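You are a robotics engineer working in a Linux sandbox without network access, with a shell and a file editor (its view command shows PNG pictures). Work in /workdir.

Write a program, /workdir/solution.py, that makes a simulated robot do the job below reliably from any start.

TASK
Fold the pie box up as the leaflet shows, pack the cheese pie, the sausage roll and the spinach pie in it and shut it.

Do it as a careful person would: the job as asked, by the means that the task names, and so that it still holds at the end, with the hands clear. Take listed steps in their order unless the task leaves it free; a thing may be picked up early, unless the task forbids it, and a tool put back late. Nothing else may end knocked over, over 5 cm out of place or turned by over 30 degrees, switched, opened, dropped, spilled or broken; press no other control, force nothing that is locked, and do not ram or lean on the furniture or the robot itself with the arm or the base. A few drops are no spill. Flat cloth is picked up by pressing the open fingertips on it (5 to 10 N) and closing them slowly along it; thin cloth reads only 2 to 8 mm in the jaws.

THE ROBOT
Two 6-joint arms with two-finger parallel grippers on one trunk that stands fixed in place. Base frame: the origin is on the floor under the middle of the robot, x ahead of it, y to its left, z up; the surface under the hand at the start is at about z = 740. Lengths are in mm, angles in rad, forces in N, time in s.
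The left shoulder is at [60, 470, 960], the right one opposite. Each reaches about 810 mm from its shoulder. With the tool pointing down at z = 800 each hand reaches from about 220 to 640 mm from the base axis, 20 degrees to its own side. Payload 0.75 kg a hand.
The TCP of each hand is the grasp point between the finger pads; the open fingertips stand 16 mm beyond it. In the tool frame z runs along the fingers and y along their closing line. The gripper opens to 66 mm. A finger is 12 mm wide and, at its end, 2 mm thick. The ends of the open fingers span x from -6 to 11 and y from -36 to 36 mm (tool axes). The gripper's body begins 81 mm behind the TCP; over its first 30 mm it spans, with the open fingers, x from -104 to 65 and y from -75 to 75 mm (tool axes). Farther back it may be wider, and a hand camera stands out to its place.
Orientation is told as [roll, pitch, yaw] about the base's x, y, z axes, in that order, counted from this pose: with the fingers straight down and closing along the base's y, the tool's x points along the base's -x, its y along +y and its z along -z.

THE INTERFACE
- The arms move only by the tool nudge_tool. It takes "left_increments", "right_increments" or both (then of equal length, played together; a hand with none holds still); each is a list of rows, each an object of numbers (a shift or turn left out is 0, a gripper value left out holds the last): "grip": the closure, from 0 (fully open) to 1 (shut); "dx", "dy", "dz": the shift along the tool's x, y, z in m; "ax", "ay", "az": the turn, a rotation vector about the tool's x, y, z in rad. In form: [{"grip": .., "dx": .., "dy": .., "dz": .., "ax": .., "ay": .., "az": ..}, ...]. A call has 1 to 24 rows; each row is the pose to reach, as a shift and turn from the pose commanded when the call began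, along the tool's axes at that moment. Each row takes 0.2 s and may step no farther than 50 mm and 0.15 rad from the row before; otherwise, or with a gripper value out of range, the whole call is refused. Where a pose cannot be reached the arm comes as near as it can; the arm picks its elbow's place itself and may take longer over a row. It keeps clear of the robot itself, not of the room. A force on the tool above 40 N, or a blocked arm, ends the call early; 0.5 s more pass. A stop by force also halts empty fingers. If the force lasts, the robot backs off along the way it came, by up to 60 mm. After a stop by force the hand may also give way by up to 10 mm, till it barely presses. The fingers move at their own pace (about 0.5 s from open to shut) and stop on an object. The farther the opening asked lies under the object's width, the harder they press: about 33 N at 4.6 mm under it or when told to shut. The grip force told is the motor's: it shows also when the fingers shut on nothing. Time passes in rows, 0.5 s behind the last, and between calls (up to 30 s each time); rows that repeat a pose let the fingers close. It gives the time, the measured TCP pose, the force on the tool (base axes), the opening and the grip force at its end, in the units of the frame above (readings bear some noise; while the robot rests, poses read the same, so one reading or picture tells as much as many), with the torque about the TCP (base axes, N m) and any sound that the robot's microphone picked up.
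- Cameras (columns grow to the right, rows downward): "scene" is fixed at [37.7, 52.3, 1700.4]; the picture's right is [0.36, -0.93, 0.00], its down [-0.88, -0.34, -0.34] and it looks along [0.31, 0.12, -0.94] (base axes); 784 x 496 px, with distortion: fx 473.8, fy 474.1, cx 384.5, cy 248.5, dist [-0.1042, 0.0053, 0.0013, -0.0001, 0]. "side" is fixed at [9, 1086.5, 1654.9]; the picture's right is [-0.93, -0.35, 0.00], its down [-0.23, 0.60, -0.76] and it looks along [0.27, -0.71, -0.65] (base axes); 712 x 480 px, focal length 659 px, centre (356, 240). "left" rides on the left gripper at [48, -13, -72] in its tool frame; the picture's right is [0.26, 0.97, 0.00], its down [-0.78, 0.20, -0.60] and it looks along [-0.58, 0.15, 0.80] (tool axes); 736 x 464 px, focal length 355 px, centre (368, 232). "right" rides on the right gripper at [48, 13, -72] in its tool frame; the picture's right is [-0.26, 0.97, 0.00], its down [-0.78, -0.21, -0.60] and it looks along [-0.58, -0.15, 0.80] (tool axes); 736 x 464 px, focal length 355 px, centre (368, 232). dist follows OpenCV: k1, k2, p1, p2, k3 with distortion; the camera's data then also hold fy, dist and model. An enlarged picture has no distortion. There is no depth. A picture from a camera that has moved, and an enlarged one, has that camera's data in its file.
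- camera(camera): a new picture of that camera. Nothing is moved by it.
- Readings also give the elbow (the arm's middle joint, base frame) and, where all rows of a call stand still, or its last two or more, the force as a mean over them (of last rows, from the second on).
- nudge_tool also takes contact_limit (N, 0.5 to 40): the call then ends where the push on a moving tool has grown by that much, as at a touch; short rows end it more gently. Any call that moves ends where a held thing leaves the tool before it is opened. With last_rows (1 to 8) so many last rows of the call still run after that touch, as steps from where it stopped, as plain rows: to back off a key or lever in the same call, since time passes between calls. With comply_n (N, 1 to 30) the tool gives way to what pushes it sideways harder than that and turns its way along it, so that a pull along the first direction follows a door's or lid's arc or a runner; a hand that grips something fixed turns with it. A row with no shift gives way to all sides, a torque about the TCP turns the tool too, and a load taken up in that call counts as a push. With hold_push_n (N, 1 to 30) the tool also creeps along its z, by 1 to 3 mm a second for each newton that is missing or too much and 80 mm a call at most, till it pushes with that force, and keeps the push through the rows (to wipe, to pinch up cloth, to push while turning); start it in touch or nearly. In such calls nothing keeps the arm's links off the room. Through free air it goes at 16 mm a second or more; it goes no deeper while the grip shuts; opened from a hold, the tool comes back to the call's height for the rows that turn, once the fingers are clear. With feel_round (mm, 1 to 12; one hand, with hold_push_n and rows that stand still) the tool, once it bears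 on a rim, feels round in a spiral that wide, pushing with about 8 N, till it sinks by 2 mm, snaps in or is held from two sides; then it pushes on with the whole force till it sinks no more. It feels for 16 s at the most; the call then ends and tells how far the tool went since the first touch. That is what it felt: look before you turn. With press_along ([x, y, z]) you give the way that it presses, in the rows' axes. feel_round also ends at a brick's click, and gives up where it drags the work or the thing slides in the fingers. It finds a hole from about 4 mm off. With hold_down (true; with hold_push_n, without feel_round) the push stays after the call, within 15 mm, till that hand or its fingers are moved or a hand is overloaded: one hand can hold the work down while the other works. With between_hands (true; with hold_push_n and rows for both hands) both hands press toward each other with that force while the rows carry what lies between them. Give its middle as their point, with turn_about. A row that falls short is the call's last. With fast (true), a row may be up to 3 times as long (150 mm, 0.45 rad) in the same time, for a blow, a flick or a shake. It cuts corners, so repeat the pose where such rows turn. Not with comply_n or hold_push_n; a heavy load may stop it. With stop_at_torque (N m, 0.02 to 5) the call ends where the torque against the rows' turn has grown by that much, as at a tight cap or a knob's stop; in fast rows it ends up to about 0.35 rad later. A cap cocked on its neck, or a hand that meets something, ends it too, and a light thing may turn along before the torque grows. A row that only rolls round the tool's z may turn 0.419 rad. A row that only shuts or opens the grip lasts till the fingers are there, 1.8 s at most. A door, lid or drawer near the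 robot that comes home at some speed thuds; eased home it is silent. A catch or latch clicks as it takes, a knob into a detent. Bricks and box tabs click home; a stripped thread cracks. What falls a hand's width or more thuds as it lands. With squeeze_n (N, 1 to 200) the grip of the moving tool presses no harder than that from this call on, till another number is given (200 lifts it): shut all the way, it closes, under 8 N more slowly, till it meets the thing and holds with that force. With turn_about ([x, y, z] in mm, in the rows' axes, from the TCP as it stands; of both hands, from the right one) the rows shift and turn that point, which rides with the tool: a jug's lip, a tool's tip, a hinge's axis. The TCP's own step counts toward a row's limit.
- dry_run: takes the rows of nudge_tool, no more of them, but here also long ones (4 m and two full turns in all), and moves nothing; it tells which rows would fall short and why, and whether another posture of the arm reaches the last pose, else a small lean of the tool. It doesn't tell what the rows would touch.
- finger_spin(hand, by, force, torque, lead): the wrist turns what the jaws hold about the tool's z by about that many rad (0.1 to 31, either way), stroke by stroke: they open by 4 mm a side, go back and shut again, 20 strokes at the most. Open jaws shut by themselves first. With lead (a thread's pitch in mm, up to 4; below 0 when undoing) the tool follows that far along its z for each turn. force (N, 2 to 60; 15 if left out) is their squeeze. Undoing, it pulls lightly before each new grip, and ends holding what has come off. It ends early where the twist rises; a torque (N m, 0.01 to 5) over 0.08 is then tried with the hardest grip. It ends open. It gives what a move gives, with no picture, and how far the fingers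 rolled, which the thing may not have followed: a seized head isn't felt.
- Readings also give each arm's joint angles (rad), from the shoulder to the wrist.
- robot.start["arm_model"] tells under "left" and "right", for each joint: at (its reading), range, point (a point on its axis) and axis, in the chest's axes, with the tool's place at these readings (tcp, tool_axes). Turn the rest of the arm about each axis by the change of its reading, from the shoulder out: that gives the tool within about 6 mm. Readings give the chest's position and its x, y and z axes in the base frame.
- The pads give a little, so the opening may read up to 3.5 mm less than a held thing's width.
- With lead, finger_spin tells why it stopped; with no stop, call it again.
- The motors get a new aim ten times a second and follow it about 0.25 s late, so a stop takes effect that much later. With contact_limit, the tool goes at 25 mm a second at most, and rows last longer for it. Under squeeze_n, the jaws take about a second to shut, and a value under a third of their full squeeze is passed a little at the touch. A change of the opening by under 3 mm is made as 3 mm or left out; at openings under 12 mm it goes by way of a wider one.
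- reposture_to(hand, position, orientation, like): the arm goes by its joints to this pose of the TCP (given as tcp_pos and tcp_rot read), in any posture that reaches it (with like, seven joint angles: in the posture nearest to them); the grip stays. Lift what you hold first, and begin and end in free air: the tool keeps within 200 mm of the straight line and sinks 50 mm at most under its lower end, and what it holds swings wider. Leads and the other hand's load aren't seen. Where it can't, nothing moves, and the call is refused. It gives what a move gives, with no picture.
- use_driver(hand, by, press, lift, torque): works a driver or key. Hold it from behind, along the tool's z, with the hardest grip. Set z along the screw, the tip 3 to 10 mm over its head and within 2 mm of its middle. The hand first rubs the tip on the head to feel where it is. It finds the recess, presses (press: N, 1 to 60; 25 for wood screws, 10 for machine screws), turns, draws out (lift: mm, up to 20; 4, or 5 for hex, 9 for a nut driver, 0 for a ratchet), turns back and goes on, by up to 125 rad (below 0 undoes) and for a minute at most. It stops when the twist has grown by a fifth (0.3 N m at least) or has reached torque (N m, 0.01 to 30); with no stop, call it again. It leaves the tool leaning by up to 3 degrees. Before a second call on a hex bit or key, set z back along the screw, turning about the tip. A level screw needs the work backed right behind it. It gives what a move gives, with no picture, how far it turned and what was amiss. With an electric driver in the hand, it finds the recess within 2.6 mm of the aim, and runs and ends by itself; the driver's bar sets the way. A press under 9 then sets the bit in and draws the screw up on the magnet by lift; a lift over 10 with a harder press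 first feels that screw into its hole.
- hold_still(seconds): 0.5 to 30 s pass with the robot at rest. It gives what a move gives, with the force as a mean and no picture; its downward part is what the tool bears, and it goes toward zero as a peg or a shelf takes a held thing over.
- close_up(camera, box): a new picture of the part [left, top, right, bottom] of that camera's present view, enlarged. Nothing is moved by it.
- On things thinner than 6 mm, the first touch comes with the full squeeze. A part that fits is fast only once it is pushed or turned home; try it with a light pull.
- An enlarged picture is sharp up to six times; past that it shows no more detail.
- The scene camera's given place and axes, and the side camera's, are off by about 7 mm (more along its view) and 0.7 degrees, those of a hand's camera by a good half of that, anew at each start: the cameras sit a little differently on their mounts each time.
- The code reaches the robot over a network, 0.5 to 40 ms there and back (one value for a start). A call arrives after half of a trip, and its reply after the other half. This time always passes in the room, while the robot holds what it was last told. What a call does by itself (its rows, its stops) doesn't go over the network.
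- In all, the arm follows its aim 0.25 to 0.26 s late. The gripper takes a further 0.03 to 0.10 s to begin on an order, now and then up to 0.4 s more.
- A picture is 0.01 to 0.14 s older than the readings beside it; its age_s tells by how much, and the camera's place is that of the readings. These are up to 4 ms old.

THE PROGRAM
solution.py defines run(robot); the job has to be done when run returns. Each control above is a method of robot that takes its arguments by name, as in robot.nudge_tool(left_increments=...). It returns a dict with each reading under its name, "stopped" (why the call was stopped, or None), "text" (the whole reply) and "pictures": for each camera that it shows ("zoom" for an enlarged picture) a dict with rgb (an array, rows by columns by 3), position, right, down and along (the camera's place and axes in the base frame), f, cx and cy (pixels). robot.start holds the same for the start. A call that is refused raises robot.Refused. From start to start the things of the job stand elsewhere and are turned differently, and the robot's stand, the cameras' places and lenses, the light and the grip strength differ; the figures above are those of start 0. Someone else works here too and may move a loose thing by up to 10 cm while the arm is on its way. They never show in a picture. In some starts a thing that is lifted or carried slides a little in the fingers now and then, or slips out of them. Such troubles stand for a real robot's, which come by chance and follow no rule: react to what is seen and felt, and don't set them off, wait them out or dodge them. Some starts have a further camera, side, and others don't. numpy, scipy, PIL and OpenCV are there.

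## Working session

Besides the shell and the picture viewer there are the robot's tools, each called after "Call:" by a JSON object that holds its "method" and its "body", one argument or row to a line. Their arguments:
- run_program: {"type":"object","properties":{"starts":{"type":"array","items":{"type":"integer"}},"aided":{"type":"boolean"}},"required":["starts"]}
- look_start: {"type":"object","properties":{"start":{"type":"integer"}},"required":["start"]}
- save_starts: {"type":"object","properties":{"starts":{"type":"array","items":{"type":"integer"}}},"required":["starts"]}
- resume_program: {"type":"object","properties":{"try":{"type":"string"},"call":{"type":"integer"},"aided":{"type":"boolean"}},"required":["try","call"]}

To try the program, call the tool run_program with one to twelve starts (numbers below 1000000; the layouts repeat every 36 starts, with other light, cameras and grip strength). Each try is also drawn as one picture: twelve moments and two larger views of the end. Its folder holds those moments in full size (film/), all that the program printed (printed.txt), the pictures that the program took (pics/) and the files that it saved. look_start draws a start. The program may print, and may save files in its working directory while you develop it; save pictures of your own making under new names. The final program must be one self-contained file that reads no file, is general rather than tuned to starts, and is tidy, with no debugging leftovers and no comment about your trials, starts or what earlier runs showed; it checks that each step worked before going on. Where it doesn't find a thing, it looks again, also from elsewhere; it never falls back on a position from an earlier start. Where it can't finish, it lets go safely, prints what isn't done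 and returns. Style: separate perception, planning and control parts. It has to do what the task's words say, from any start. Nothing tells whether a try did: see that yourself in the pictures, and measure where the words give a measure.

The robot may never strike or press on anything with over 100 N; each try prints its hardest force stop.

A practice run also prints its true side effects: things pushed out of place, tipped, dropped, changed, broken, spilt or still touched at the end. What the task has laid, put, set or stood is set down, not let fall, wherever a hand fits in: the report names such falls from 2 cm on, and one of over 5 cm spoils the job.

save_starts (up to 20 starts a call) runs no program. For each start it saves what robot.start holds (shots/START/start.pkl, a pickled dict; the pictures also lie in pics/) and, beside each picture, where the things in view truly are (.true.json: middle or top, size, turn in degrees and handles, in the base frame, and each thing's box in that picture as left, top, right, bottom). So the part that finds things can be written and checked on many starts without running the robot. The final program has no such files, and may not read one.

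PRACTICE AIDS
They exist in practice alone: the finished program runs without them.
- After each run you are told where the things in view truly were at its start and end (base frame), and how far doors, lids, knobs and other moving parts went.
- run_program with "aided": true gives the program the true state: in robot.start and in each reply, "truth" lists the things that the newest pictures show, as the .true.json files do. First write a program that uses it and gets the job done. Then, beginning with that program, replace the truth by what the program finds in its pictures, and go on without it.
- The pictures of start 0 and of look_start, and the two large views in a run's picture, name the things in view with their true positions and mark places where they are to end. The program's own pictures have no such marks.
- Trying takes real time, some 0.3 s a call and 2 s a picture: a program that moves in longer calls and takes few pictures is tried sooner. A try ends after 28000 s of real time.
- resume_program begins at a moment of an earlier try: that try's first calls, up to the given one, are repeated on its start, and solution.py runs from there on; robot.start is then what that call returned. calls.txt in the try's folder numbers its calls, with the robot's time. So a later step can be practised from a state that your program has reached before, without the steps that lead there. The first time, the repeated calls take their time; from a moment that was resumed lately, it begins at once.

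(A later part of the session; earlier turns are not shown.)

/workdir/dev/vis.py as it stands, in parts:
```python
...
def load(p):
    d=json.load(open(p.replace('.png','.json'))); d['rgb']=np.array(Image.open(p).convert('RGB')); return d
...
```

Call:
{"method": "run_program", "body": {
  "starts": [1,10],
  "aided": true
}}

```text
start 1: the program ran to its end; ended at 265 s after 120 calls; force stops 0; side effects: none; picture: runs/043_start1/film.png
truly, at the start (base frame, mm): pie box middle [371.0, 172.0, 741.0], turned -96.0 degrees; cheese pie middle [526.0, -306.0, 754.0], turned 54.0 degrees; pie box inside top [375.0, 171.0, 742.0], turned -96.0 degrees; sausage roll middle [455.0, -255.0, 755.0], turned 54.0 degrees; spinach pie middle [383.0, -203.0, 754.0], turned 54.0 degrees; pastry tray middle [455.0, -255.0, 744.0], turned 54.0 degrees; pie box front wall middle [281.0, 181.0, 741.0], turned to 0.0 degrees (shut 90.0, open 0.0); pie box right front ear middle [271.0, 67.0, 741.0], turned to -0.0 degrees (shut 90.0, open 0.0); pie box right outer wall middle [359.0, 49.0, 741.0], turned to -0.0 degrees (shut 90.0, open 0.0); pie box right wall top middle [356.0, 15.0, 741.0], turned to 0.0 degrees (shut 90.0, open 0.0); pie box back wall middle [461.0, 163.0, 741.0], turned to -0.0 degrees (shut 90.0, open 0.0); pie box right back ear middle [448.0, 49.0, 741.0], turned to 0.0 degrees (shut 90.0, open 0.0); pie box right inner wall middle [352.0, -18.0, 741.0], turned to 0.0 degrees (shut 90.0, open 0.0); pie box left front ear middle [294.0, 294.0, 741.0], turned to -0.0 degrees (shut 90.0, open 0.0); pie box left outer wall middle [383.0, 294.0, 741.0], turned to -0.0 degrees (shut 90.0, open 0.0); pie box left back ear middle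 [471.0, 277.0, 741.0], turned to 0.0 degrees (shut 90.0, open 0.0)
truly, at the end (base frame, mm): pie box middle [371.0, 172.0, 741.0], turned -96.0 degrees; cheese pie middle [526.0, -306.0, 754.0], turned 54.0 degrees; pie box inside top [375.0, 171.0, 742.0], turned -96.0 degrees; sausage roll middle [455.0, -255.0, 755.0], turned 54.0 degrees; spinach pie middle [383.0, -203.0, 754.0], turned 54.0 degrees; pie box left inner wall middle [390.0, 362.0, 741.0], turned to 0.0 degrees (shut 90.0, open 0.0); pie box left wall top middle [386.0, 328.0, 741.0], turned to 0.0 degrees (shut 90.0, open 0.0); pie box left front ear middle [294.0, 294.0, 741.0], turned to -0.0 degrees (shut 90.0, open 0.0); dehumidifier fan middle [530.0, -690.0, 910.0], turned to -0.0 degrees (shut 0.0, open 360.0); pie box left outer wall middle [383.0, 294.0, 741.0], turned to -0.0 degrees (shut 90.0, open 0.0); pie box left back ear middle [471.0, 277.0, 741.0], turned to 0.0 degrees (shut 90.0, open 0.0); pastry tray middle [455.0, -255.0, 744.0], turned 54.0 degrees; pie box front wall middle [281.0, 181.0, 741.0], turned to 0.0 degrees (shut 90.0, open 0.0); pie box left lid wing middle [562.0, 260.0, 741.0], turned to 0.0 degrees (shut 90.0, open 0.0); pie box back wall middle [461.0, 163.0, 741.0], turned to -0.0 degrees (shut 90.0, open 0.0)
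truly, parts that move: pie box front wall turns from 90 (shut) to 0 (open) degrees: 0 at the start, 0 to 0 on the way, 0 at the end; pie box right front ear turns from 90 (shut) to 0 (open) degrees: -0 at the start, -0 to -0 on the way, -0 at the end; pie box right outer wall turns from 90 (shut) to 0 (open) degrees: -0 at the start, -0 to -0 on the way, -0 at the end; pie box right wall top turns from 90 (shut) to 0 (open) degrees: 0 at the start, 0 to 0 on the way, 0 at the end; pie box back wall turns from 90 (shut) to 0 (open) degrees: -0 at the start, -0 to -0 on the way, -0 at the end; pie box right back ear turns from 90 (shut) to 0 (open) degrees: 0 at the start, 0 to 0 on the way, 0 at the end; pie box right inner wall turns from 90 (shut) to 0 (open) degrees: 0 at the start, 0 to 0 on the way, 0 at the end; pie box left front ear turns from 90 (shut) to 0 (open) degrees: -0 at the start, -0 to -0 on the way, -0 at the end

start 10: the program ran to its end; ended at 266 s after 120 calls; force stops 0; side effects: none; picture: runs/043_start10/film.png
truly, at the start (base frame, mm): pie box middle [351.0, 91.0, 741.0], turned -82.0 degrees; cheese pie middle [305.0, -238.0, 754.0], turned -109.0 degrees; pie box inside top [355.0, 91.0, 742.0], turned -82.0 degrees; sausage roll middle [388.0, -267.0, 755.0], turned -109.0 degrees; spinach pie middle [471.0, -296.0, 754.0], turned -109.0 degrees; pastry tray middle [388.0, -267.0, 744.0], turned -109.0 degrees; pie box front wall middle [262.0, 77.0, 741.0], turned to 0.0 degrees (shut 90.0, open 0.0); pie box right front ear middle [280.0, -36.0, 741.0], turned to -0.0 degrees (shut 90.0, open 0.0); pie box right outer wall middle [369.0, -31.0, 741.0], turned to -0.0 degrees (shut 90.0, open 0.0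); pie box right wall top middle [374.0, -65.0, 741.0], turned to 0.0 degrees (shut 90.0, open 0.0); pie box left front ear middle [246.0, 191.0, 741.0], turned to -0.0 degrees (shut 90.0, open 0.0); pie box right inner wall middle [379.0, -98.0, 741.0], turned to 0.0 degrees (shut 90.0, open 0.0); pie box back wall middle [441.0, 104.0, 741.0], turned to -0.0 degrees (shut 90.0, open 0.0); pie box left outer wall middle [333.0, 212.0, 741.0], turned to -0.0 degrees (shut 90.0, open 0.0); pie box right back ear middle [456.0, -9.0, 741.0], turned to 0.0 degrees (shut 90.0, open 0.0); pie box left wall top middle [328.0, 246.0, 741.0], turned to 0.0 degrees (shut 90.0, open 0.0)
truly, at the end (base frame, mm): pie box middle [351.0, 91.0, 741.0], turned -82.0 degrees; cheese pie middle [305.0, -238.0, 754.0], turned -109.0 degrees; pie box inside top [355.0, 91.0, 742.0], turned -82.0 degrees; sausage roll middle [388.0, -267.0, 755.0], turned -109.0 degrees; spinach pie middle [471.0, -296.0, 754.0], turned -109.0 degrees; pie box left inner wall middle [323.0, 280.0, 741.0], turned to 0.0 degrees (shut 90.0, open 0.0); pastry tray middle [388.0, -267.0, 744.0], turned -109.0 degrees; pie box left wall top middle [328.0, 246.0, 741.0], turned to 0.0 degrees (shut 90.0, open 0.0); dehumidifier fan middle [530.0, -740.0, 910.0], turned to -0.0 degrees (shut 0.0, open 360.0); pie box left outer wall middle [333.0, 212.0, 741.0], turned to -0.0 degrees (shut 90.0, open 0.0); pie box left back ear middle [422.0, 217.0, 741.0], turned to 0.0 degrees (shut 90.0, open 0.0); pie box left front ear middle [246.0, 191.0, 741.0], turned to -0.0 degrees (shut 90.0, open 0.0); pie box left lid wing middle [515.0, 223.0, 741.0], turned to 0.0 degrees (shut 90.0, open 0.0)
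truly, parts that move: pie box front wall turns from 90 (shut) to 0 (open) degrees: 0 at the start, 0 to 0 on the way, 0 at the end; pie box right front ear turns from 90 (shut) to 0 (open) degrees: -0 at the start, -0 to -0 on the way, -0 at the end; pie box right outer wall turns from 90 (shut) to 0 (open) degrees: -0 at the start, -0 to -0 on the way, -0 at the end; pie box right wall top turns from 90 (shut) to 0 (open) degrees: 0 at the start, 0 to 0 on the way, 0 at the end; pie box left front ear turns from 90 (shut) to 0 (open) degrees: -0 at the start, -0 to -0 on the way, -0 at the end; pie box right inner wall turns from 90 (shut) to 0 (open) degrees: 0 at the start, 0 to 0 on the way, 0 at the end; pie box back wall turns from 90 (shut) to 0 (open) degrees: -0 at the start, -0 to -0 on the way, -0 at the end; pie box left outer wall turns from 90 (shut) to 0 (open) degrees: -0 at the start, -0 to -0 on the way, -0 at the end
```

```bash
cd /workdir && rm -f lag.pkl; cat > /tmp/k.py <<'E'
import pickle,glob,numpy as np
np.set_printoptions(precision=1,suppress=True,linewidth=200)
import cv2
img=np.full((900,1500,3),255,np.uint8)
for k,f in enumerate(sorted(glob.glob('runs/043*/lag.pkl'))):
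    D=pickle.load(open(f,'rb'))
    for h,q,c,sg,r,F,P,tcp in D:
        hd=lambda p,o:np.hypot(*(p-P[0])[:2])-np.hypot(*(o-P[0])[:2])
        W=P[4]; hand=0.5*(W+tcp)
        for j in range(6):
            x=[hd(hand,P[1]),0.5*hd(hand,P[1])+0.3*hd(W,P[1])+0.2*hd(P[2],P[1]),0.6*hd(hand,P[2])+0.4*hd(W,P[2]),np.hypot(*(tcp-W)[:2])*3,np.hypot(*(tcp-W)[:2])*3,np.hypot(*(tcp-W)[:2])*3][j]
            col=[(0,0,255),(255,0,0),(0,160,0),(0,0,0)][2*k+(h=='right')]
            cv2.circle(img,(int(500*(j%3)+x*0.7),int(450*(j//3)+225-(r-c)[j]*4500)),4,col,-1 if sg[j]>0 else 1)
for j in range(6):
    for v in range(-40,41,10): cv2.putText(img,'%d -'%v,(500*(j%3),int(450*(j//3)+229-v*4.5)),0,0.4,(0,0,0))
cv2.imwrite('pics/m.png',img)
E
python3 /tmp/k.py; cat runs/043*/log.txt
```

```text
(no output)
```

View /workdir/pics/m.png

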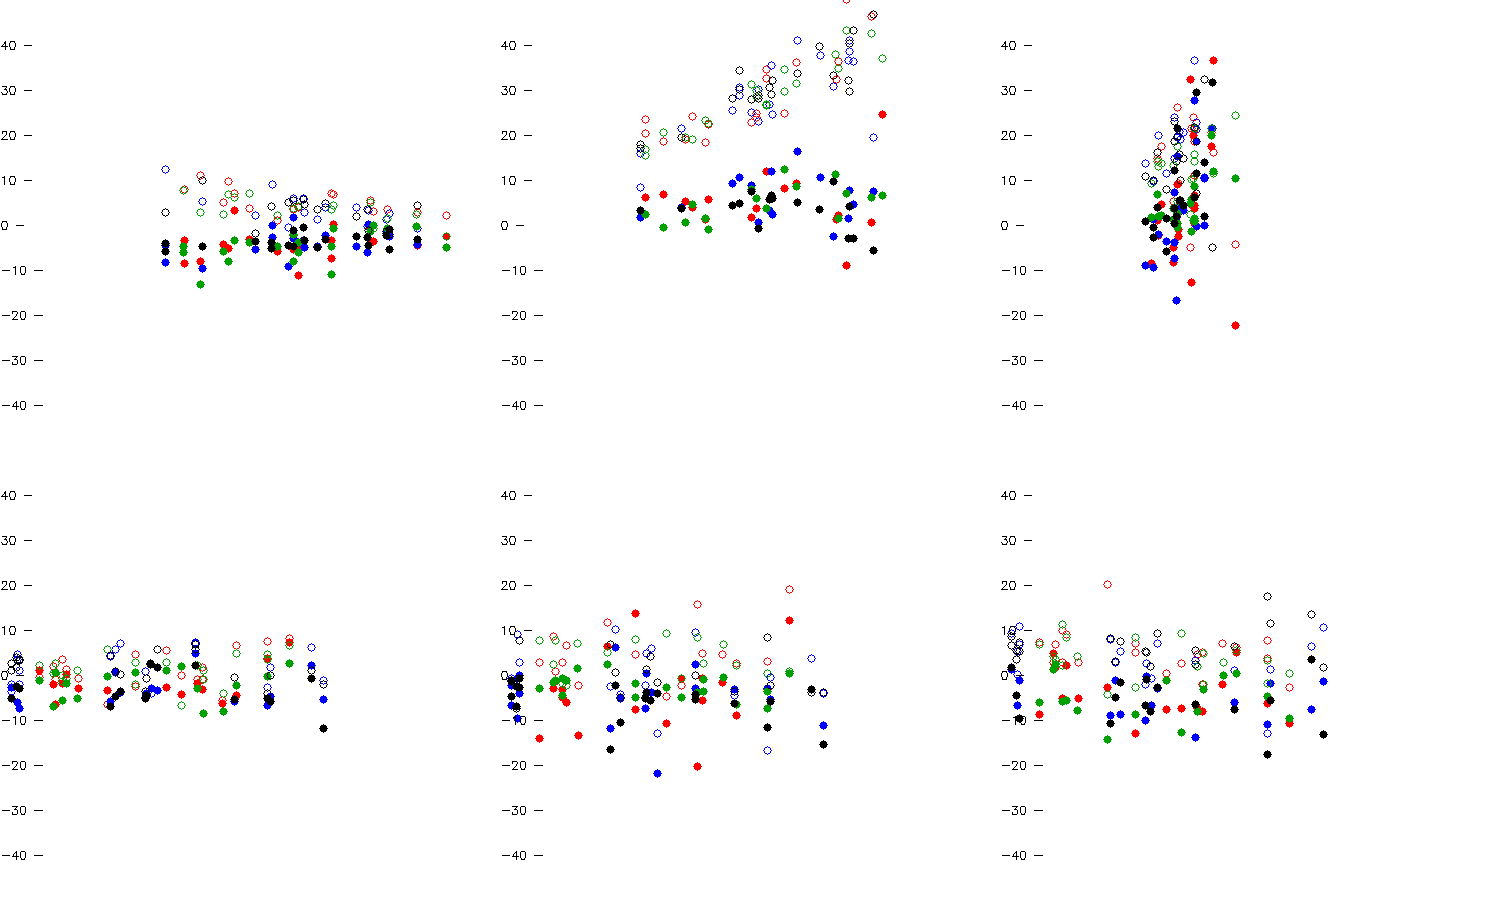

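```bash
cd /workdir && ls && wc -l src/*.py dev/*.py
```

```text
__pycache__
dev
lg
mk
parts.py
pics
rec.pkl
runs
shots
show.py
solution.py
src
start0
t.py
  140 src/a_geo.py
   88 src/b_box.py
  106 src/c_arm.py
  116 src/d_space.py
  160 src/e_motion.py
   58 dev/cal1.py
   39 dev/cal2.py
   20 dev/cal3.py
    1 dev/cal_s1.py
   15 dev/e1.py
   10 dev/e10.py
    9 dev/e11.py
    3 dev/e12.py
   15 dev/e13.py
   10 dev/e2.py
   44 dev/e3.py
    9 dev/e4.py
   13 dev/e5.py
   18 dev/e6.py
    8 dev/e7.py
   13 dev/e8.py
   13 dev/e9.py
   47 dev/fake.py
   21 dev/kin.py
   83 dev/lib0.py
   16 dev/mont.py
    2 dev/off.py
   11 dev/sil.py
   26 dev/stiff.py
   23 dev/stiff2.py
   13 dev/stiff3.py
   28 dev/vis.py
  137 dev/x0.py
  152 dev/x1.py
 1467 total
```

```bash
cd /workdir && cat src/a_geo.py src/b_box.py src/c_arm.py
```

```text
from copy import copy
from functools import lru_cache

import cv2
import numpy as np
from scipy.ndimage import map_coordinates
from scipy.optimize import least_squares
from scipy.sparse.csgraph import dijkstra
from scipy.spatial.transform import Rotation

rad, deg = np.radians, np.degrees

TABLE = 740.0
UP = np.array([0.0, 0.0, 1.0])
HANDS = ("left", "right")
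FINGERS_DOWN = np.diag([-1.0, 1.0, -1.0])


def vec(*values):
    return np.array(values, float)


def norm(v):
    return float(np.linalg.norm(v))


def unit(v):
    return np.asarray(v, float) / norm(v)


def cross_matrix(v):
    return np.array([[0.0, -v[2], v[1]], [v[2], 0.0, -v[0]], [-v[1], v[0], 0.0]])


def turn(v):
    """The rotation matrix of a rotation vector."""
    return cv2.Rodrigues(np.asarray(v, float))[0]


def turn_vector(R):
    return Rotation.from_matrix(R).as_rotvec()


def nearest_rotation(M):
    U, _, V = np.linalg.svd(M)
    return U @ V


def wrap(angle):
    return (angle + np.pi) % (2 * np.pi) - np.pi


class Pose:
    """A rigid frame: rotation R and place p."""

    def __init__(self, p=(0, 0, 0), R=None):
        self.p = np.array(p, float)
        self.R = np.eye(3) if R is None else R

    def __call__(self, points):
        return np.asarray(points, float) @ self.R.T + self.p

    def __matmul__(self, other):
        return Pose(self(other.p), self.R @ other.R)

    def __add__(self, shift):
        return Pose(self.p + shift, self.R)

    def inverse(self):
        return Pose(-self.R.T @ self.p, self.R.T)

    def toward(self, other, share):
        w = turn_vector(other.R @ self.R.T)
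        return Pose(self.p + share * (other.p - self.p), turn(share * w) @ self.R)

    def gap(self, other):
        return norm(other.p - self.p), norm(turn_vector(other.R @ self.R.T))


def small_pose(x):
    return Pose(x[:3], turn(x[3:]))


def on_table(x, y, yaw):
    return Pose((x, y, TABLE), turn((0, 0, yaw)))



class Solid:
    """A convex solid: its bounding planes (outward normals and offsets) and points along its edges."""

    PLANES = 12

    def __init__(self, normals, offsets, points):
        index = np.minimum(np.arange(self.PLANES), len(offsets) - 1)
        lengths = np.linalg.norm(np.array(normals, float), axis=1)
        self.normals, self.offsets = (np.array(normals) / lengths[:, None])[index], (offsets / lengths)[index]
        self.points = np.array(points, float)

    def placed(self, pose):
        solid = copy(self)
        solid.normals = self.normals @ pose.R.T
        solid.offsets, solid.points = self.offsets + solid.normals @ pose.p, pose(self.points)
        return solid


def frustum(lower, upper, spacing=20):
    """The solid between two level rectangles, each given as (x0, x1, y0, y1, z)."""
    slope = (np.array(upper[:4], float) - lower[:4]) / (upper[4] - lower[4])
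    normals, offsets = [-UP, UP], [-lower[4], upper[4]]
    for i, (axis, sign) in enumerate(((0, -1), (0, 1), (1, -1), (1, 1))):
        normals.append(sign * (np.eye(3)[axis] - slope[i] * UP))
        offsets.append(sign * (lower[i] - slope[i] * lower[4]))
    ends = [np.array([(x0, y0, z), (x1, y0, z), (x1, y1, z), (x0, y1, z)], float) for x0, x1, y0, y1, z in (lower, upper)]
    edges = [(a, b) for end in ends for a, b in zip(end, np.roll(end, 1, 0))] + list(zip(*ends))
    points = [np.linspace(a, b, 2 + int(norm(b - a) / spacing)) for a, b in edges]
    return Solid(normals, offsets, np.unique(np.vstack(points), axis=0))


def block(x0, x1, y0, y1, z0, z1, spacing=20):
    return frustum((x0, x1, y0, y1, z0), (x0, x1, y0, y1, z1), spacing)


class Solids:
    """Named solids, stacked so that all their distances from others are found at once."""

    def __init__(self, solids):
        self.names = list(solids)
        self.normals = np.vstack([s.normals for s in solids.values()]).astype(np.float32)
        self.offsets = np.concatenate([s.offsets for s in solids.values()]).astype(np.float32)
        self.points = np.vstack([s.points for s in solids.values()]).astype(np.float32)
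        self.starts = np.cumsum([0] + [len(s.points) for s in solids.values()])[:-1]

    def reach(self, other):
        outside = (self.normals @ other.points.T - self.offsets[:, None]).reshape(len(self.names), Solid.PLANES, -1)
        return np.minimum.reduceat(outside.max(1), other.starts, axis=1)

    def gaps(self, other):
        """The distance of each solid here from each solid there, on the low side; below zero where they overlap."""
        return np.minimum(self.reach(other), other.reach(self).T)


class Panel:
    """One panel of the blank: its outline on the flat blank and the crease by which it hangs on its parent.

    On the blank, u runs along the box's long side to its right and v toward the lid.
    """

    def __init__(self, parent, outward, hinge, outline):
        self.parent, self.hinge = parent, hinge
        self.outward = vec(*outward, 0)
        self.axis = np.cross(self.outward, UP)
        self.pivot = self.outward * hinge + UP
        corners = np.array(outline, float)
        if cv2.contourArea(corners.astype(np.float32), oriented=True) < 0:
            corners = corners[::-1]
        self.corners = np.c_[corners, np.ones(len(corners))]
        rim, normals = [], []
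        for a, b in zip(self.corners, np.roll(self.corners, -1, 0)):
            count = max(1, round(norm(b - a) / 4))
            rim += [a + (b - a) * (i + 0.5) / count for i in range(count)]
            normals += [np.cross(unit(b - a), UP)] * count
        self.rim, self.normals = np.array(rim), np.array(normals)
        hull = cv2.approxPolyDP(cv2.convexHull(corners.astype(np.float32)), 2.0, True)[:, 0].astype(float)
        sides = [np.cross(unit(np.r_[b - a, 0]), UP) for a, b in zip(hull, np.roll(hull, -1, 0))]
        self.solid = Solid([UP, -UP] + sides, [2, 0] + [n[:2] @ a for n, a in zip(sides, hull)], self.rim[::2])

    def folded(self, angle):
        R = turn(self.axis * angle)
        return Pose(self.pivot - R @ self.pivot, R)


def mirrored(half):
    return half + [(-u, v) for u, v in half[::-1]]


def blank_panels():
    ear = [(88.5, 60.2), (139, 60.3), (143, 64.8), (143, 105), (118, 119), (88.5, 121)]
    wing = [(83, 124.3), (91.7, 125.8), (101.3, 130), (111.7, 137.6), (120, 146.3), (128, 156.3), (138.1, 172),
            (138.1, 212.4), (83, 232)]
    notch = [(4, -112.3), (8.7, -116.2), (11, -122.7)]
    panels = {
        "floor": Panel(None, (0, 1), 0, mirrored([(90.7, -58.5), (90.7, 58.5)])),
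        "front": Panel("floor", (0, -1), 58.5, mirrored(notch + [(88.5, -122.7), (88.5, -58.5)])),
        "back": Panel("floor", (0, 1), 58.5, mirrored([(88.5, 58.5), (88.5, 122.7)])),
        "lid": Panel("back", (0, 1), 122.7, mirrored([(83, 122.7), (83, 236.5)])),
        "tuck": Panel("lid", (0, 1), 236.5, mirrored([(78.6, 236.5), (78.6, 273), (76.4, 282.5), (71, 289.2),
                                                     (65, 293.3), (56.5, 294.8)])),
    }
    for name, s in SIDES.items():
        def add(part, parent, hinge, outline):
            panels[name + " " + part] = Panel(parent, (s, 0), hinge, [(s * u, v) for u, v in outline])

        add("front ear", "front", 88.5, [(u, -v) for u, v in ear])
        add("back ear", "back", 88.5, ear)
        add("outer", "floor", 90.7, [(90.7, -59.4), (154.8, -59.4), (154.8, 59.4), (90.7, 59.4)])
        add("top", name + " outer", 154.8, [(154.8, -56.3), (159.6, -56.3), (159.6, 56.3), (154.8, 56.3)])
        tab = [(222.3, 53.3), (222.3, 43), (224, 41), (224, 21), (222.3, 19)]
        add("inner", name + " top", 159.6, [(159.6, 56.3)] + tab + [(u, -v) for u, v in tab[::-1]] + [(159.6, -56.3)])
        add("wing", "lid", 83, wing)
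    return panels


SIDES = {"left": -1, "right": 1}
PANELS = blank_panels()


class Box:
    """The state of the box: where its floor lies and how far each crease is folded, in degrees."""

    def __init__(self, pose, angles=None):
        self.pose = pose
        self.angles = {**dict.fromkeys(PANELS, 0.0), **(angles or {})}

    @property
    def yaw(self):
        return np.arctan2(self.pose.R[1, 0], self.pose.R[0, 0])

    def but(self, angles):
        return Box(self.pose, {**self.angles, **angles})

    def frames(self):
        """For each panel, the pose that takes points of the flat blank to where they are now."""
        frames = {None: self.pose}
        for name, panel in PANELS.items():
            frames[name] = frames[panel.parent] @ panel.folded(rad(self.angles[name]))
        del frames[None]
        return frames

JOINTS = [0, 1, 3, 4, 5, 6]
WRIST = 200.0
TIP = vec(2, 0, 16)
COMPLIANCE = 0.001 / vec(76, 265, 227, 57, 100, 12)


class Arm:
    """Kinematics of one arm. Joint angles are readings, poses are where the tool truly is."""

    def __init__(self, name, start):
        model = start["arm_model"][name]
        chest = Pose(start["chest position"], nearest_rotation(np.array(start["chest axes"]).T))
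        self.name = name
        self.zero = np.array(model["at"])[JOINTS]
        self.limits = np.array(model["range"])[JOINTS]
        self.points = chest(np.array(model["point"])[JOINTS])
        self.axes = np.array([chest.R @ unit(a) for a in np.array(model["axis"])[JOINTS]])
        self.tool = chest @ Pose(model["tcp"], nearest_rotation(np.array(model["tool_axes"]).T))
        self.shoulder = self.points[1]
        self.side = np.sign(self.shoulder[1])
        self.offsets = np.zeros(6)
        self.stand = Pose()
        self.mount = Pose()
        self.q = self.zero.copy()
        self.home = self.posture(Pose((330, self.side * 450, 1030), FINGERS_DOWN))

    def gate(self, over):
        """The posture, high up, from which the wrist is turned over or back."""
        return np.r_[self.home[:3], -1.2 * self.side, -0.3 if over else 0.3, 0.6 * self.side]

    def chain(self, q):
        """The nominal tool pose with the joints' axes and points."""
        R, t = np.eye(3), np.zeros(3)
        axes, points = np.empty((6, 3)), np.empty((6, 3))
        for i in range(6):
            axes[i], points[i] = R @ self.axes[i], R @ self.points[i] + t
            R = R @ turn(self.axes[i] * (q[i] - self.zero[i]))
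            t = points[i] - R @ self.points[i]
        return Pose(t, R) @ self.tool, axes, points

    def nominal(self, q):
        return self.chain(q)[0]

    def pose(self, q=None):
        return self.stand @ self.nominal((self.q if q is None else q) + self.offsets)

    def refined(self, q, place):
        """The coarse joint readings made to agree with the finer reading of the tool's place."""
        pose, axes, points = self.chain(q)
        J = np.cross(axes, pose.p - points).T
        return q + J.T @ np.linalg.solve(J @ J.T + 3000 * np.eye(3), place - pose.p)

    def loaded(self, q, force, tip=TIP):
        """The posture to aim at so that the tip, held back at q, pushes with that force."""
        pose, axes, points = self.chain(q)
        return q + COMPLIANCE * (np.cross(axes, pose(tip) - points) @ force)

    def comfort(self, q):
        """The joints' limits, less stretched postures and those near which the wrist would turn over."""
        low, high = self.limits.T + vec(0.06, -0.06)[:, None]
        low[2] = 0.55
        if q[4] > 0:
            low[3], high[3], low[4] = -2.3, 2.3, 0.25
        else:
            high[4] = -0.25
        return low, high

    def solve(self, pose, seed, tip=TIP, slack=0.01):
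        """Joint readings that bring the tip to its place in the pose, or None.

        Joint limits and stretched or singular postures are kept off; for that the tool may turn by slack.
        """
        goal = self.stand.inverse() @ pose
        low, high = self.comfort(seed) + self.offsets
        place, q = goal(tip), np.clip(seed + self.offsets, low, high)
        for _ in range(40):
            now, axes, points = self.chain(q)
            error = np.r_[place - now(tip), 20 * turn_vector(goal.R @ now.R.T)]
            J = np.vstack([np.cross(axes, now(tip) - points).T, 20 * axes.T])
            free = np.ones(6, bool)
            for _ in range(3):
                step = np.linalg.solve((J * free).T @ (J * free) + 0.3 * np.eye(6), (J * free).T @ error)
                free &= ~((q <= low) & (step < 0) | (q >= high) & (step > 0))
            if np.abs(step).max() < 2e-4:
                break
            q = np.clip(q + step * min(1.0, 0.4 / np.abs(step).max()), low, high)
        return q - self.offsets if norm(error[:3]) < 1.5 and norm(error[3:]) < 20 * slack else None

    def posture(self, pose, tip=TIP, slack=0.01, over=False):
        """The same without a posture to start from; with over, the wrist is turned over."""
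        wrist = pose.p - WRIST * pose.R[:, 2] - self.shoulder
        if norm(wrist) > 600 + 200 * slack:
            return None
        q = vec(np.arctan2(wrist[1], wrist[0]) * self.axes[0, 2], 0.3, 1.5, 0, 1.2, 0)
        if over:
            q[3:5] = -2.2 * self.side, -1.2
        now = self.nominal(q)
        tilted = turn(np.cross(now.R[:, 2], pose.R[:, 2])) @ now.R
        roll = turn_vector(tilted.T @ pose.R)[2] * np.sign(self.axes[5] @ self.tool.R[:, 2])
        for guess in [roll] + [roll - np.sign(roll) * 2 * np.pi] * int(abs(roll) > 2):
            q[5] = guess
            found = self.solve(pose, q, tip, slack)
            if found is not None:
                return found
        return None
```

```bash
cd /workdir && cat src/d_space.py src/e_motion.py
```

```text
OPEN = 66.0
OTHER = {"left": "right", "right": "left"}
ROOM = {"table": block(170, 900, -900, 900, 700, TABLE, 3000), "deck": block(-400, 184, -800, 800, 760, 838, 25)}
FOREARM = block(-32, 32, -32, 32, -20, 320, 40)


@lru_cache(None)
def gripper_parts(width):
    """The parts of the gripper in its tool frame."""
    parts = {}
    for name, s in (("plus", 1), ("minus", -1)):
        def cut(x0, x1, y0, y1, back):
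            return (x0, x1, *sorted((s * (width / 2 + y0), s * (width / 2 + y1))), TIP[2] - back)

        parts[name + " finger"] = frustum(cut(-24, 21, 4.5, 28, 53), cut(-4.5, 8.5, 0, 2, 0), 12)
        parts[name + " knuckle"] = frustum(cut(-36, 27, 0, 32, 92), cut(-24, 21, 0, 28, 53))
    for name, (x0, x1, y, near, far) in {"rail": (-40, 26, 75, 92, 118), "camera": (26, 62, 25, 84, 112),
                                         "housing": (-117, -30, 23, 108, 158), "wrist": (-32, 32, 32, 118, 230)}.items():
        parts[name] = block(x0, x1, -y, y, TIP[2] - far, TIP[2] - near, 25)
    return parts


def arm_parts(arm, q, width):
    pose = arm.pose(q)
    parts = {name: part.placed(pose) for name, part in gripper_parts(round(width)).items()}
    joints = arm.chain(q)[2]
    wrist = pose.p - WRIST * pose.R[:, 2]
    z = unit(joints[3] - wrist)
    x = unit(np.cross(z, UP))
    parts["forearm"] = FOREARM.placed(Pose(wrist, np.stack([x, np.cross(z, x), z], 1)))
    return parts


def tool_pose(point, lean, tilt, spin, tip=TIP):
    """The pose that puts a fingertip at the point, the tool's top tilted toward the azimuth lean (all in degrees).

    With no spin, the finger on the tool's +y side is the lower one.
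    """
    outward = vec(np.cos(rad(lean)), np.sin(rad(lean)), 0)
    z = -outward * np.sin(rad(tilt)) - UP * np.cos(rad(tilt))
    y = outward * np.cos(rad(tilt)) - UP * np.sin(rad(tilt))
    R = np.stack([np.cross(y, z), y, z], 1) @ turn((0, 0, rad(spin)))
    return Pose(point - R @ tip, R)


class Space:
    """What stands around one arm, to tell how clear of it a posture is."""

    def __init__(self, arm, things, box=None):
        self.arm = arm
        solids = {**ROOM, **things}
        for name, frame in (box.frames() if box else {}).items():
            if frame(PANELS[name].corners)[:, 2].max() > TABLE + 5:
                solids[name] = PANELS[name].solid.placed(frame)
        self.solids = Solids(solids)

    def nearest(self, q, width, touch=()):
        """The least gap with its part and thing. The fingers may meet what is named in touch."""
        parts = Solids(arm_parts(self.arm, q, width))
        gaps = parts.gaps(self.solids)
        for j, name in enumerate(self.solids.names):
            if name in touch:
                gaps[[part.endswith("finger") for part in parts.names], j] = 99
            elif name.startswith("other"):
                gaps[:, j] -= 10
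        i, j = np.unravel_index(gaps.argmin(), gaps.shape)
        return float(gaps[i, j]), parts.names[i], self.solids.names[j]

    def gap(self, q, width, touch=()):
        return self.nearest(q, width, touch)[0]

    def stride(self, a, b):
        """Roughly how far any part of the hand goes from one posture to the other."""
        return norm((b - a) * (550, 550, 400, 170, 230, 120))

    def route(self, start, goal, width, margin=25):
        """Postures to swing through from start to goal, or None."""
        arm = self.arm
        ends = [(q, arm.pose(q).p, min(self.gap(q, width) - 2, margin)) for q in (start, goal)]
        nodes = [start, goal, arm.home if start[4] > 0 else arm.gate(True)]
        for q in (start, goal):
            pose = arm.pose(q)
            back, inward = -pose.R[:, 2], unit((arm.shoulder - pose.p) * (1, 1, 0))
            for shift in (50 * back, 110 * back, 60 * UP, 130 * UP, 200 * UP + 50 * inward, 290 * UP + 110 * inward,
                          110 * back + 110 * UP, 200 * back + 30 * UP, 130 * UP + 150 * arm.side * vec(0, 1, 0)):
                found = arm.solve(pose + shift, q, slack=0.5)
                if found is not None and self.gap(found, width) > min(margin, ends[0][2] + 10, ends[1][2] + 10):
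                    nodes.append(found)

        def clear(a, b):
            count = 1 + int(self.stride(a, b) / 18)
            for i in sorted(range(1, count), key=lambda i: -(i & -i)):
                q = a + (b - a) * i / count
                need = min([margin] + [gap + 0.15 * self.stride(q, end) for end, _, gap in ends])
                if self.gap(q, width) < need:
                    return False
            return True

        cost = np.array([[self.stride(a, b) + 60 for b in nodes] for a in nodes])
        checked = set()
        while True:
            lengths, before = dijkstra(cost, indices=0, return_predecessors=True)
            if not np.isfinite(lengths[1]):
                return None
            path = [1]
            while path[0] != 0:
                path.insert(0, before[path[0]])
            for i, j in zip(path, path[1:]):
                if (i, j) not in checked and not clear(nodes[i], nodes[j]):
                    cost[i, j] = cost[j, i] = 0
                    break
                checked.add((i, j))
            else:
                return [nodes[i] for i in path[1:]]


class Trouble(Exception):
    """A step that did not go as planned."""


SAG = vec(0, -0.0125, -0.009, 0.002, 0, -0.002)
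FRICTION = vec(0.0045, 0.007, 0.0085, 0.002, 0.004, 0.005)
STIFFNESS = 2.0


class Motion:
    """Moves the arms along paths of true tool poses, making up for the joints' sag and friction."""

    def __init__(self, robot):
        self.robot = robot
        self.arms = {h: Arm(h, robot.start) for h in HANDS}
        self.read(robot.start)
        self.aim, self.goal, self.way, self.sure = {}, {}, {}, {}
        for hand in HANDS:
            self.forget(hand)
            self.sure[hand] = False

    def read(self, reply):
        self.reply = reply
        for hand, arm in self.arms.items():
            arm.q = arm.refined(np.array(reply[hand + "_joint angles"])[JOINTS], reply[hand + "_tcp_pos"])
        return reply

    def forget(self, hand):
        """Takes the arm's command to be where the arm is."""
        arm = self.arms[hand]
        self.aim[hand], self.goal[hand], self.way[hand] = arm.nominal(arm.q), arm.q.copy(), np.zeros(6)
        self.sure[hand] = False

    def pose(self, hand):
        return self.arms[hand].pose()

    def meant(self, hand):
        """The pose that the hand was last sent to."""
        return self.arms[hand].pose(self.goal[hand])

    def force(self, hand):
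        return np.array(self.reply[hand + "_contact_force"], float)

    def width(self, hand):
        return self.reply[hand + "_width"]

    def postures(self, hand, poses, tip=TIP, slack=0.3):
        arm, result = self.arms[hand], [self.goal[hand]]
        for pose in poses:
            q = arm.solve(pose, result[-1], tip, slack)
            if q is None:
                raise Trouble("the %s hand cannot reach %s" % (hand, np.round(pose.p)))
            result.append(q)
        return result[1:]

    def command(self, hand, q):
        """The pose to command so that the arm goes on to the posture."""
        arm = self.arms[hand]
        self.way[hand] = np.clip(self.way[hand] + (q - self.goal[hand]) / 0.004, -1, 1)
        self.goal[hand] = q
        low, high = arm.limits.T
        return arm.nominal(np.clip(q + SAG + FRICTION * self.way[hand], low + 0.005, high - 0.005))

    def play(self, rows, grip=None, press=None, **options):
        """Plays rows of joint postures, {hand: [q]}; tells why the call was stopped, if it was."""
        count = max(len(r) for r in rows.values())
        for first in range(0, count, 24):
            request, played = {}, {}
            for hand, postures in rows.items():
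                played[hand] = [(self.goal[hand], self.aim[hand])]
                for i in range(first, min(first + 24, count)):
                    q = postures[min(i, len(postures) - 1)]
                    played[hand].append((q, self.within_step(played[hand][-1][1], self.command(hand, q))))
                closure = (grip or {}).get(hand)
                request[hand + "_increments"] = [self.row(hand, pose, closure) for _, pose in played[hand][1:]]
                if press is not None:
                    options["press_along"] = (self.aim[hand].R.T @ press).tolist()
            reply = self.read(self.robot.nudge_tool(**request, **options))
            self.follow(played, press, options.get("hold_push_n", 0))
            if reply["stopped"]:
                return reply["stopped"]
        return None

    def follow(self, played, press, push):
        """Works out where the last call has left the commands."""
        stop = self.reply["stopped"] or ""
        on_line = "lies on the row's line" in stop
        for hand, arm in self.arms.items():
            if "force" in stop and not on_line or hand + " hand out of reach" in self.reply["text"]:
                self.forget(hand)
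            elif hand in played:
                now = arm.nominal(arm.q)
                self.aim[hand] = played[hand][-1][1]
                if stop:
                    marks = [pose for _, pose in played[hand]]
                    between = [a.toward(b, s) for a, b in zip(marks, marks[1:]) for s in np.linspace(0, 1, 9)]
                    self.aim[hand] = min(between, key=lambda pose: norm(pose.p - now.p))
                    self.goal[hand], self.sure[hand] = arm.q.copy(), False
                if press is not None:
                    crept = press * ((now.p - arm.nominal(self.goal[hand]).p) @ press)
                    self.aim[hand] += crept + press * push / STIFFNESS
                    q = arm.solve(self.meant(hand) + crept, self.goal[hand], slack=0.3)
                    self.goal[hand], self.sure[hand] = arm.q.copy() if q is None else q, False

    @staticmethod
    def within_step(start, pose):
        shift, angle = start.gap(pose)
        return start.toward(pose, min(1.0, 49 / max(shift, 1e-9), 0.147 / max(angle, 1e-9)))

    def row(self, hand, pose, grip):
        step = self.aim[hand].inverse() @ pose
        values = np.r_[step.p / 1000, turn_vector(step.R)]
        row = {key: float(v) for key, v in zip(("dx", "dy", "dz", "ax", "ay", "az"), values)}
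        if grip is not None:
            row["grip"] = float(grip)
        return row

    def regain(self, hand):
        """In free air: sets the command anew in absolute terms, once it is no longer known exactly."""
        if not self.sure[hand]:
            self.reposture(hand, self.goal[hand])

    def reposture(self, hand, q):
        pose = self.command(hand, q)
        angles = Rotation.from_matrix(pose.R @ FINGERS_DOWN).as_euler("xyz")
        self.read(self.robot.reposture_to(hand=hand, position=pose.p.tolist(), orientation=angles.tolist(),
                                          like=np.insert(q, 2, 0).tolist()))
        self.aim[hand], self.sure[hand] = pose, True

    def line(self, hand, *poses, step=30.0, rest=0, tip=TIP):
        """Postures along straight lines from the present goal through the poses."""
        path, start = [], self.meant(hand)
        for pose in poses:
            shift, angle = start.gap(pose)
            count = max(1, int(np.ceil(max(shift / step, angle / 0.12))))
            path += [start.toward(pose, (i + 1) / count) for i in range(count)]
            start = pose
        return self.postures(hand, path + [start] * rest, tip)

    def swing(self, hand, *goals):
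        """Postures along straight lines in joint space."""
        arm, path = self.arms[hand], []
        start = self.goal[hand]
        for goal in goals:
            marks = [arm.nominal(start + (goal - start) * s) for s in np.linspace(0, 1, 13)]
            gaps = np.array([a.gap(b) for a, b in zip(marks, marks[1:])])
            effort = np.r_[0, np.cumsum(np.maximum(gaps[:, 0] / 38, gaps[:, 1] / 0.125) + 1e-6)]
            count = int(np.ceil(effort[-1]))
            shares = np.interp(np.linspace(0, effort[-1], count + 1)[1:], effort, np.linspace(0, 1, 13))
            path += [start + (goal - start) * s for s in shares]
            start = goal
        return path

    def move(self, hand, *poses, step=30.0, rest=0, grip=None, **options):
        return self.play({hand: self.line(hand, *poses, step=step, rest=rest)}, {hand: grip}, **options)

    def wait(self, seconds):
        self.read(self.robot.hold_still(seconds=seconds))
```

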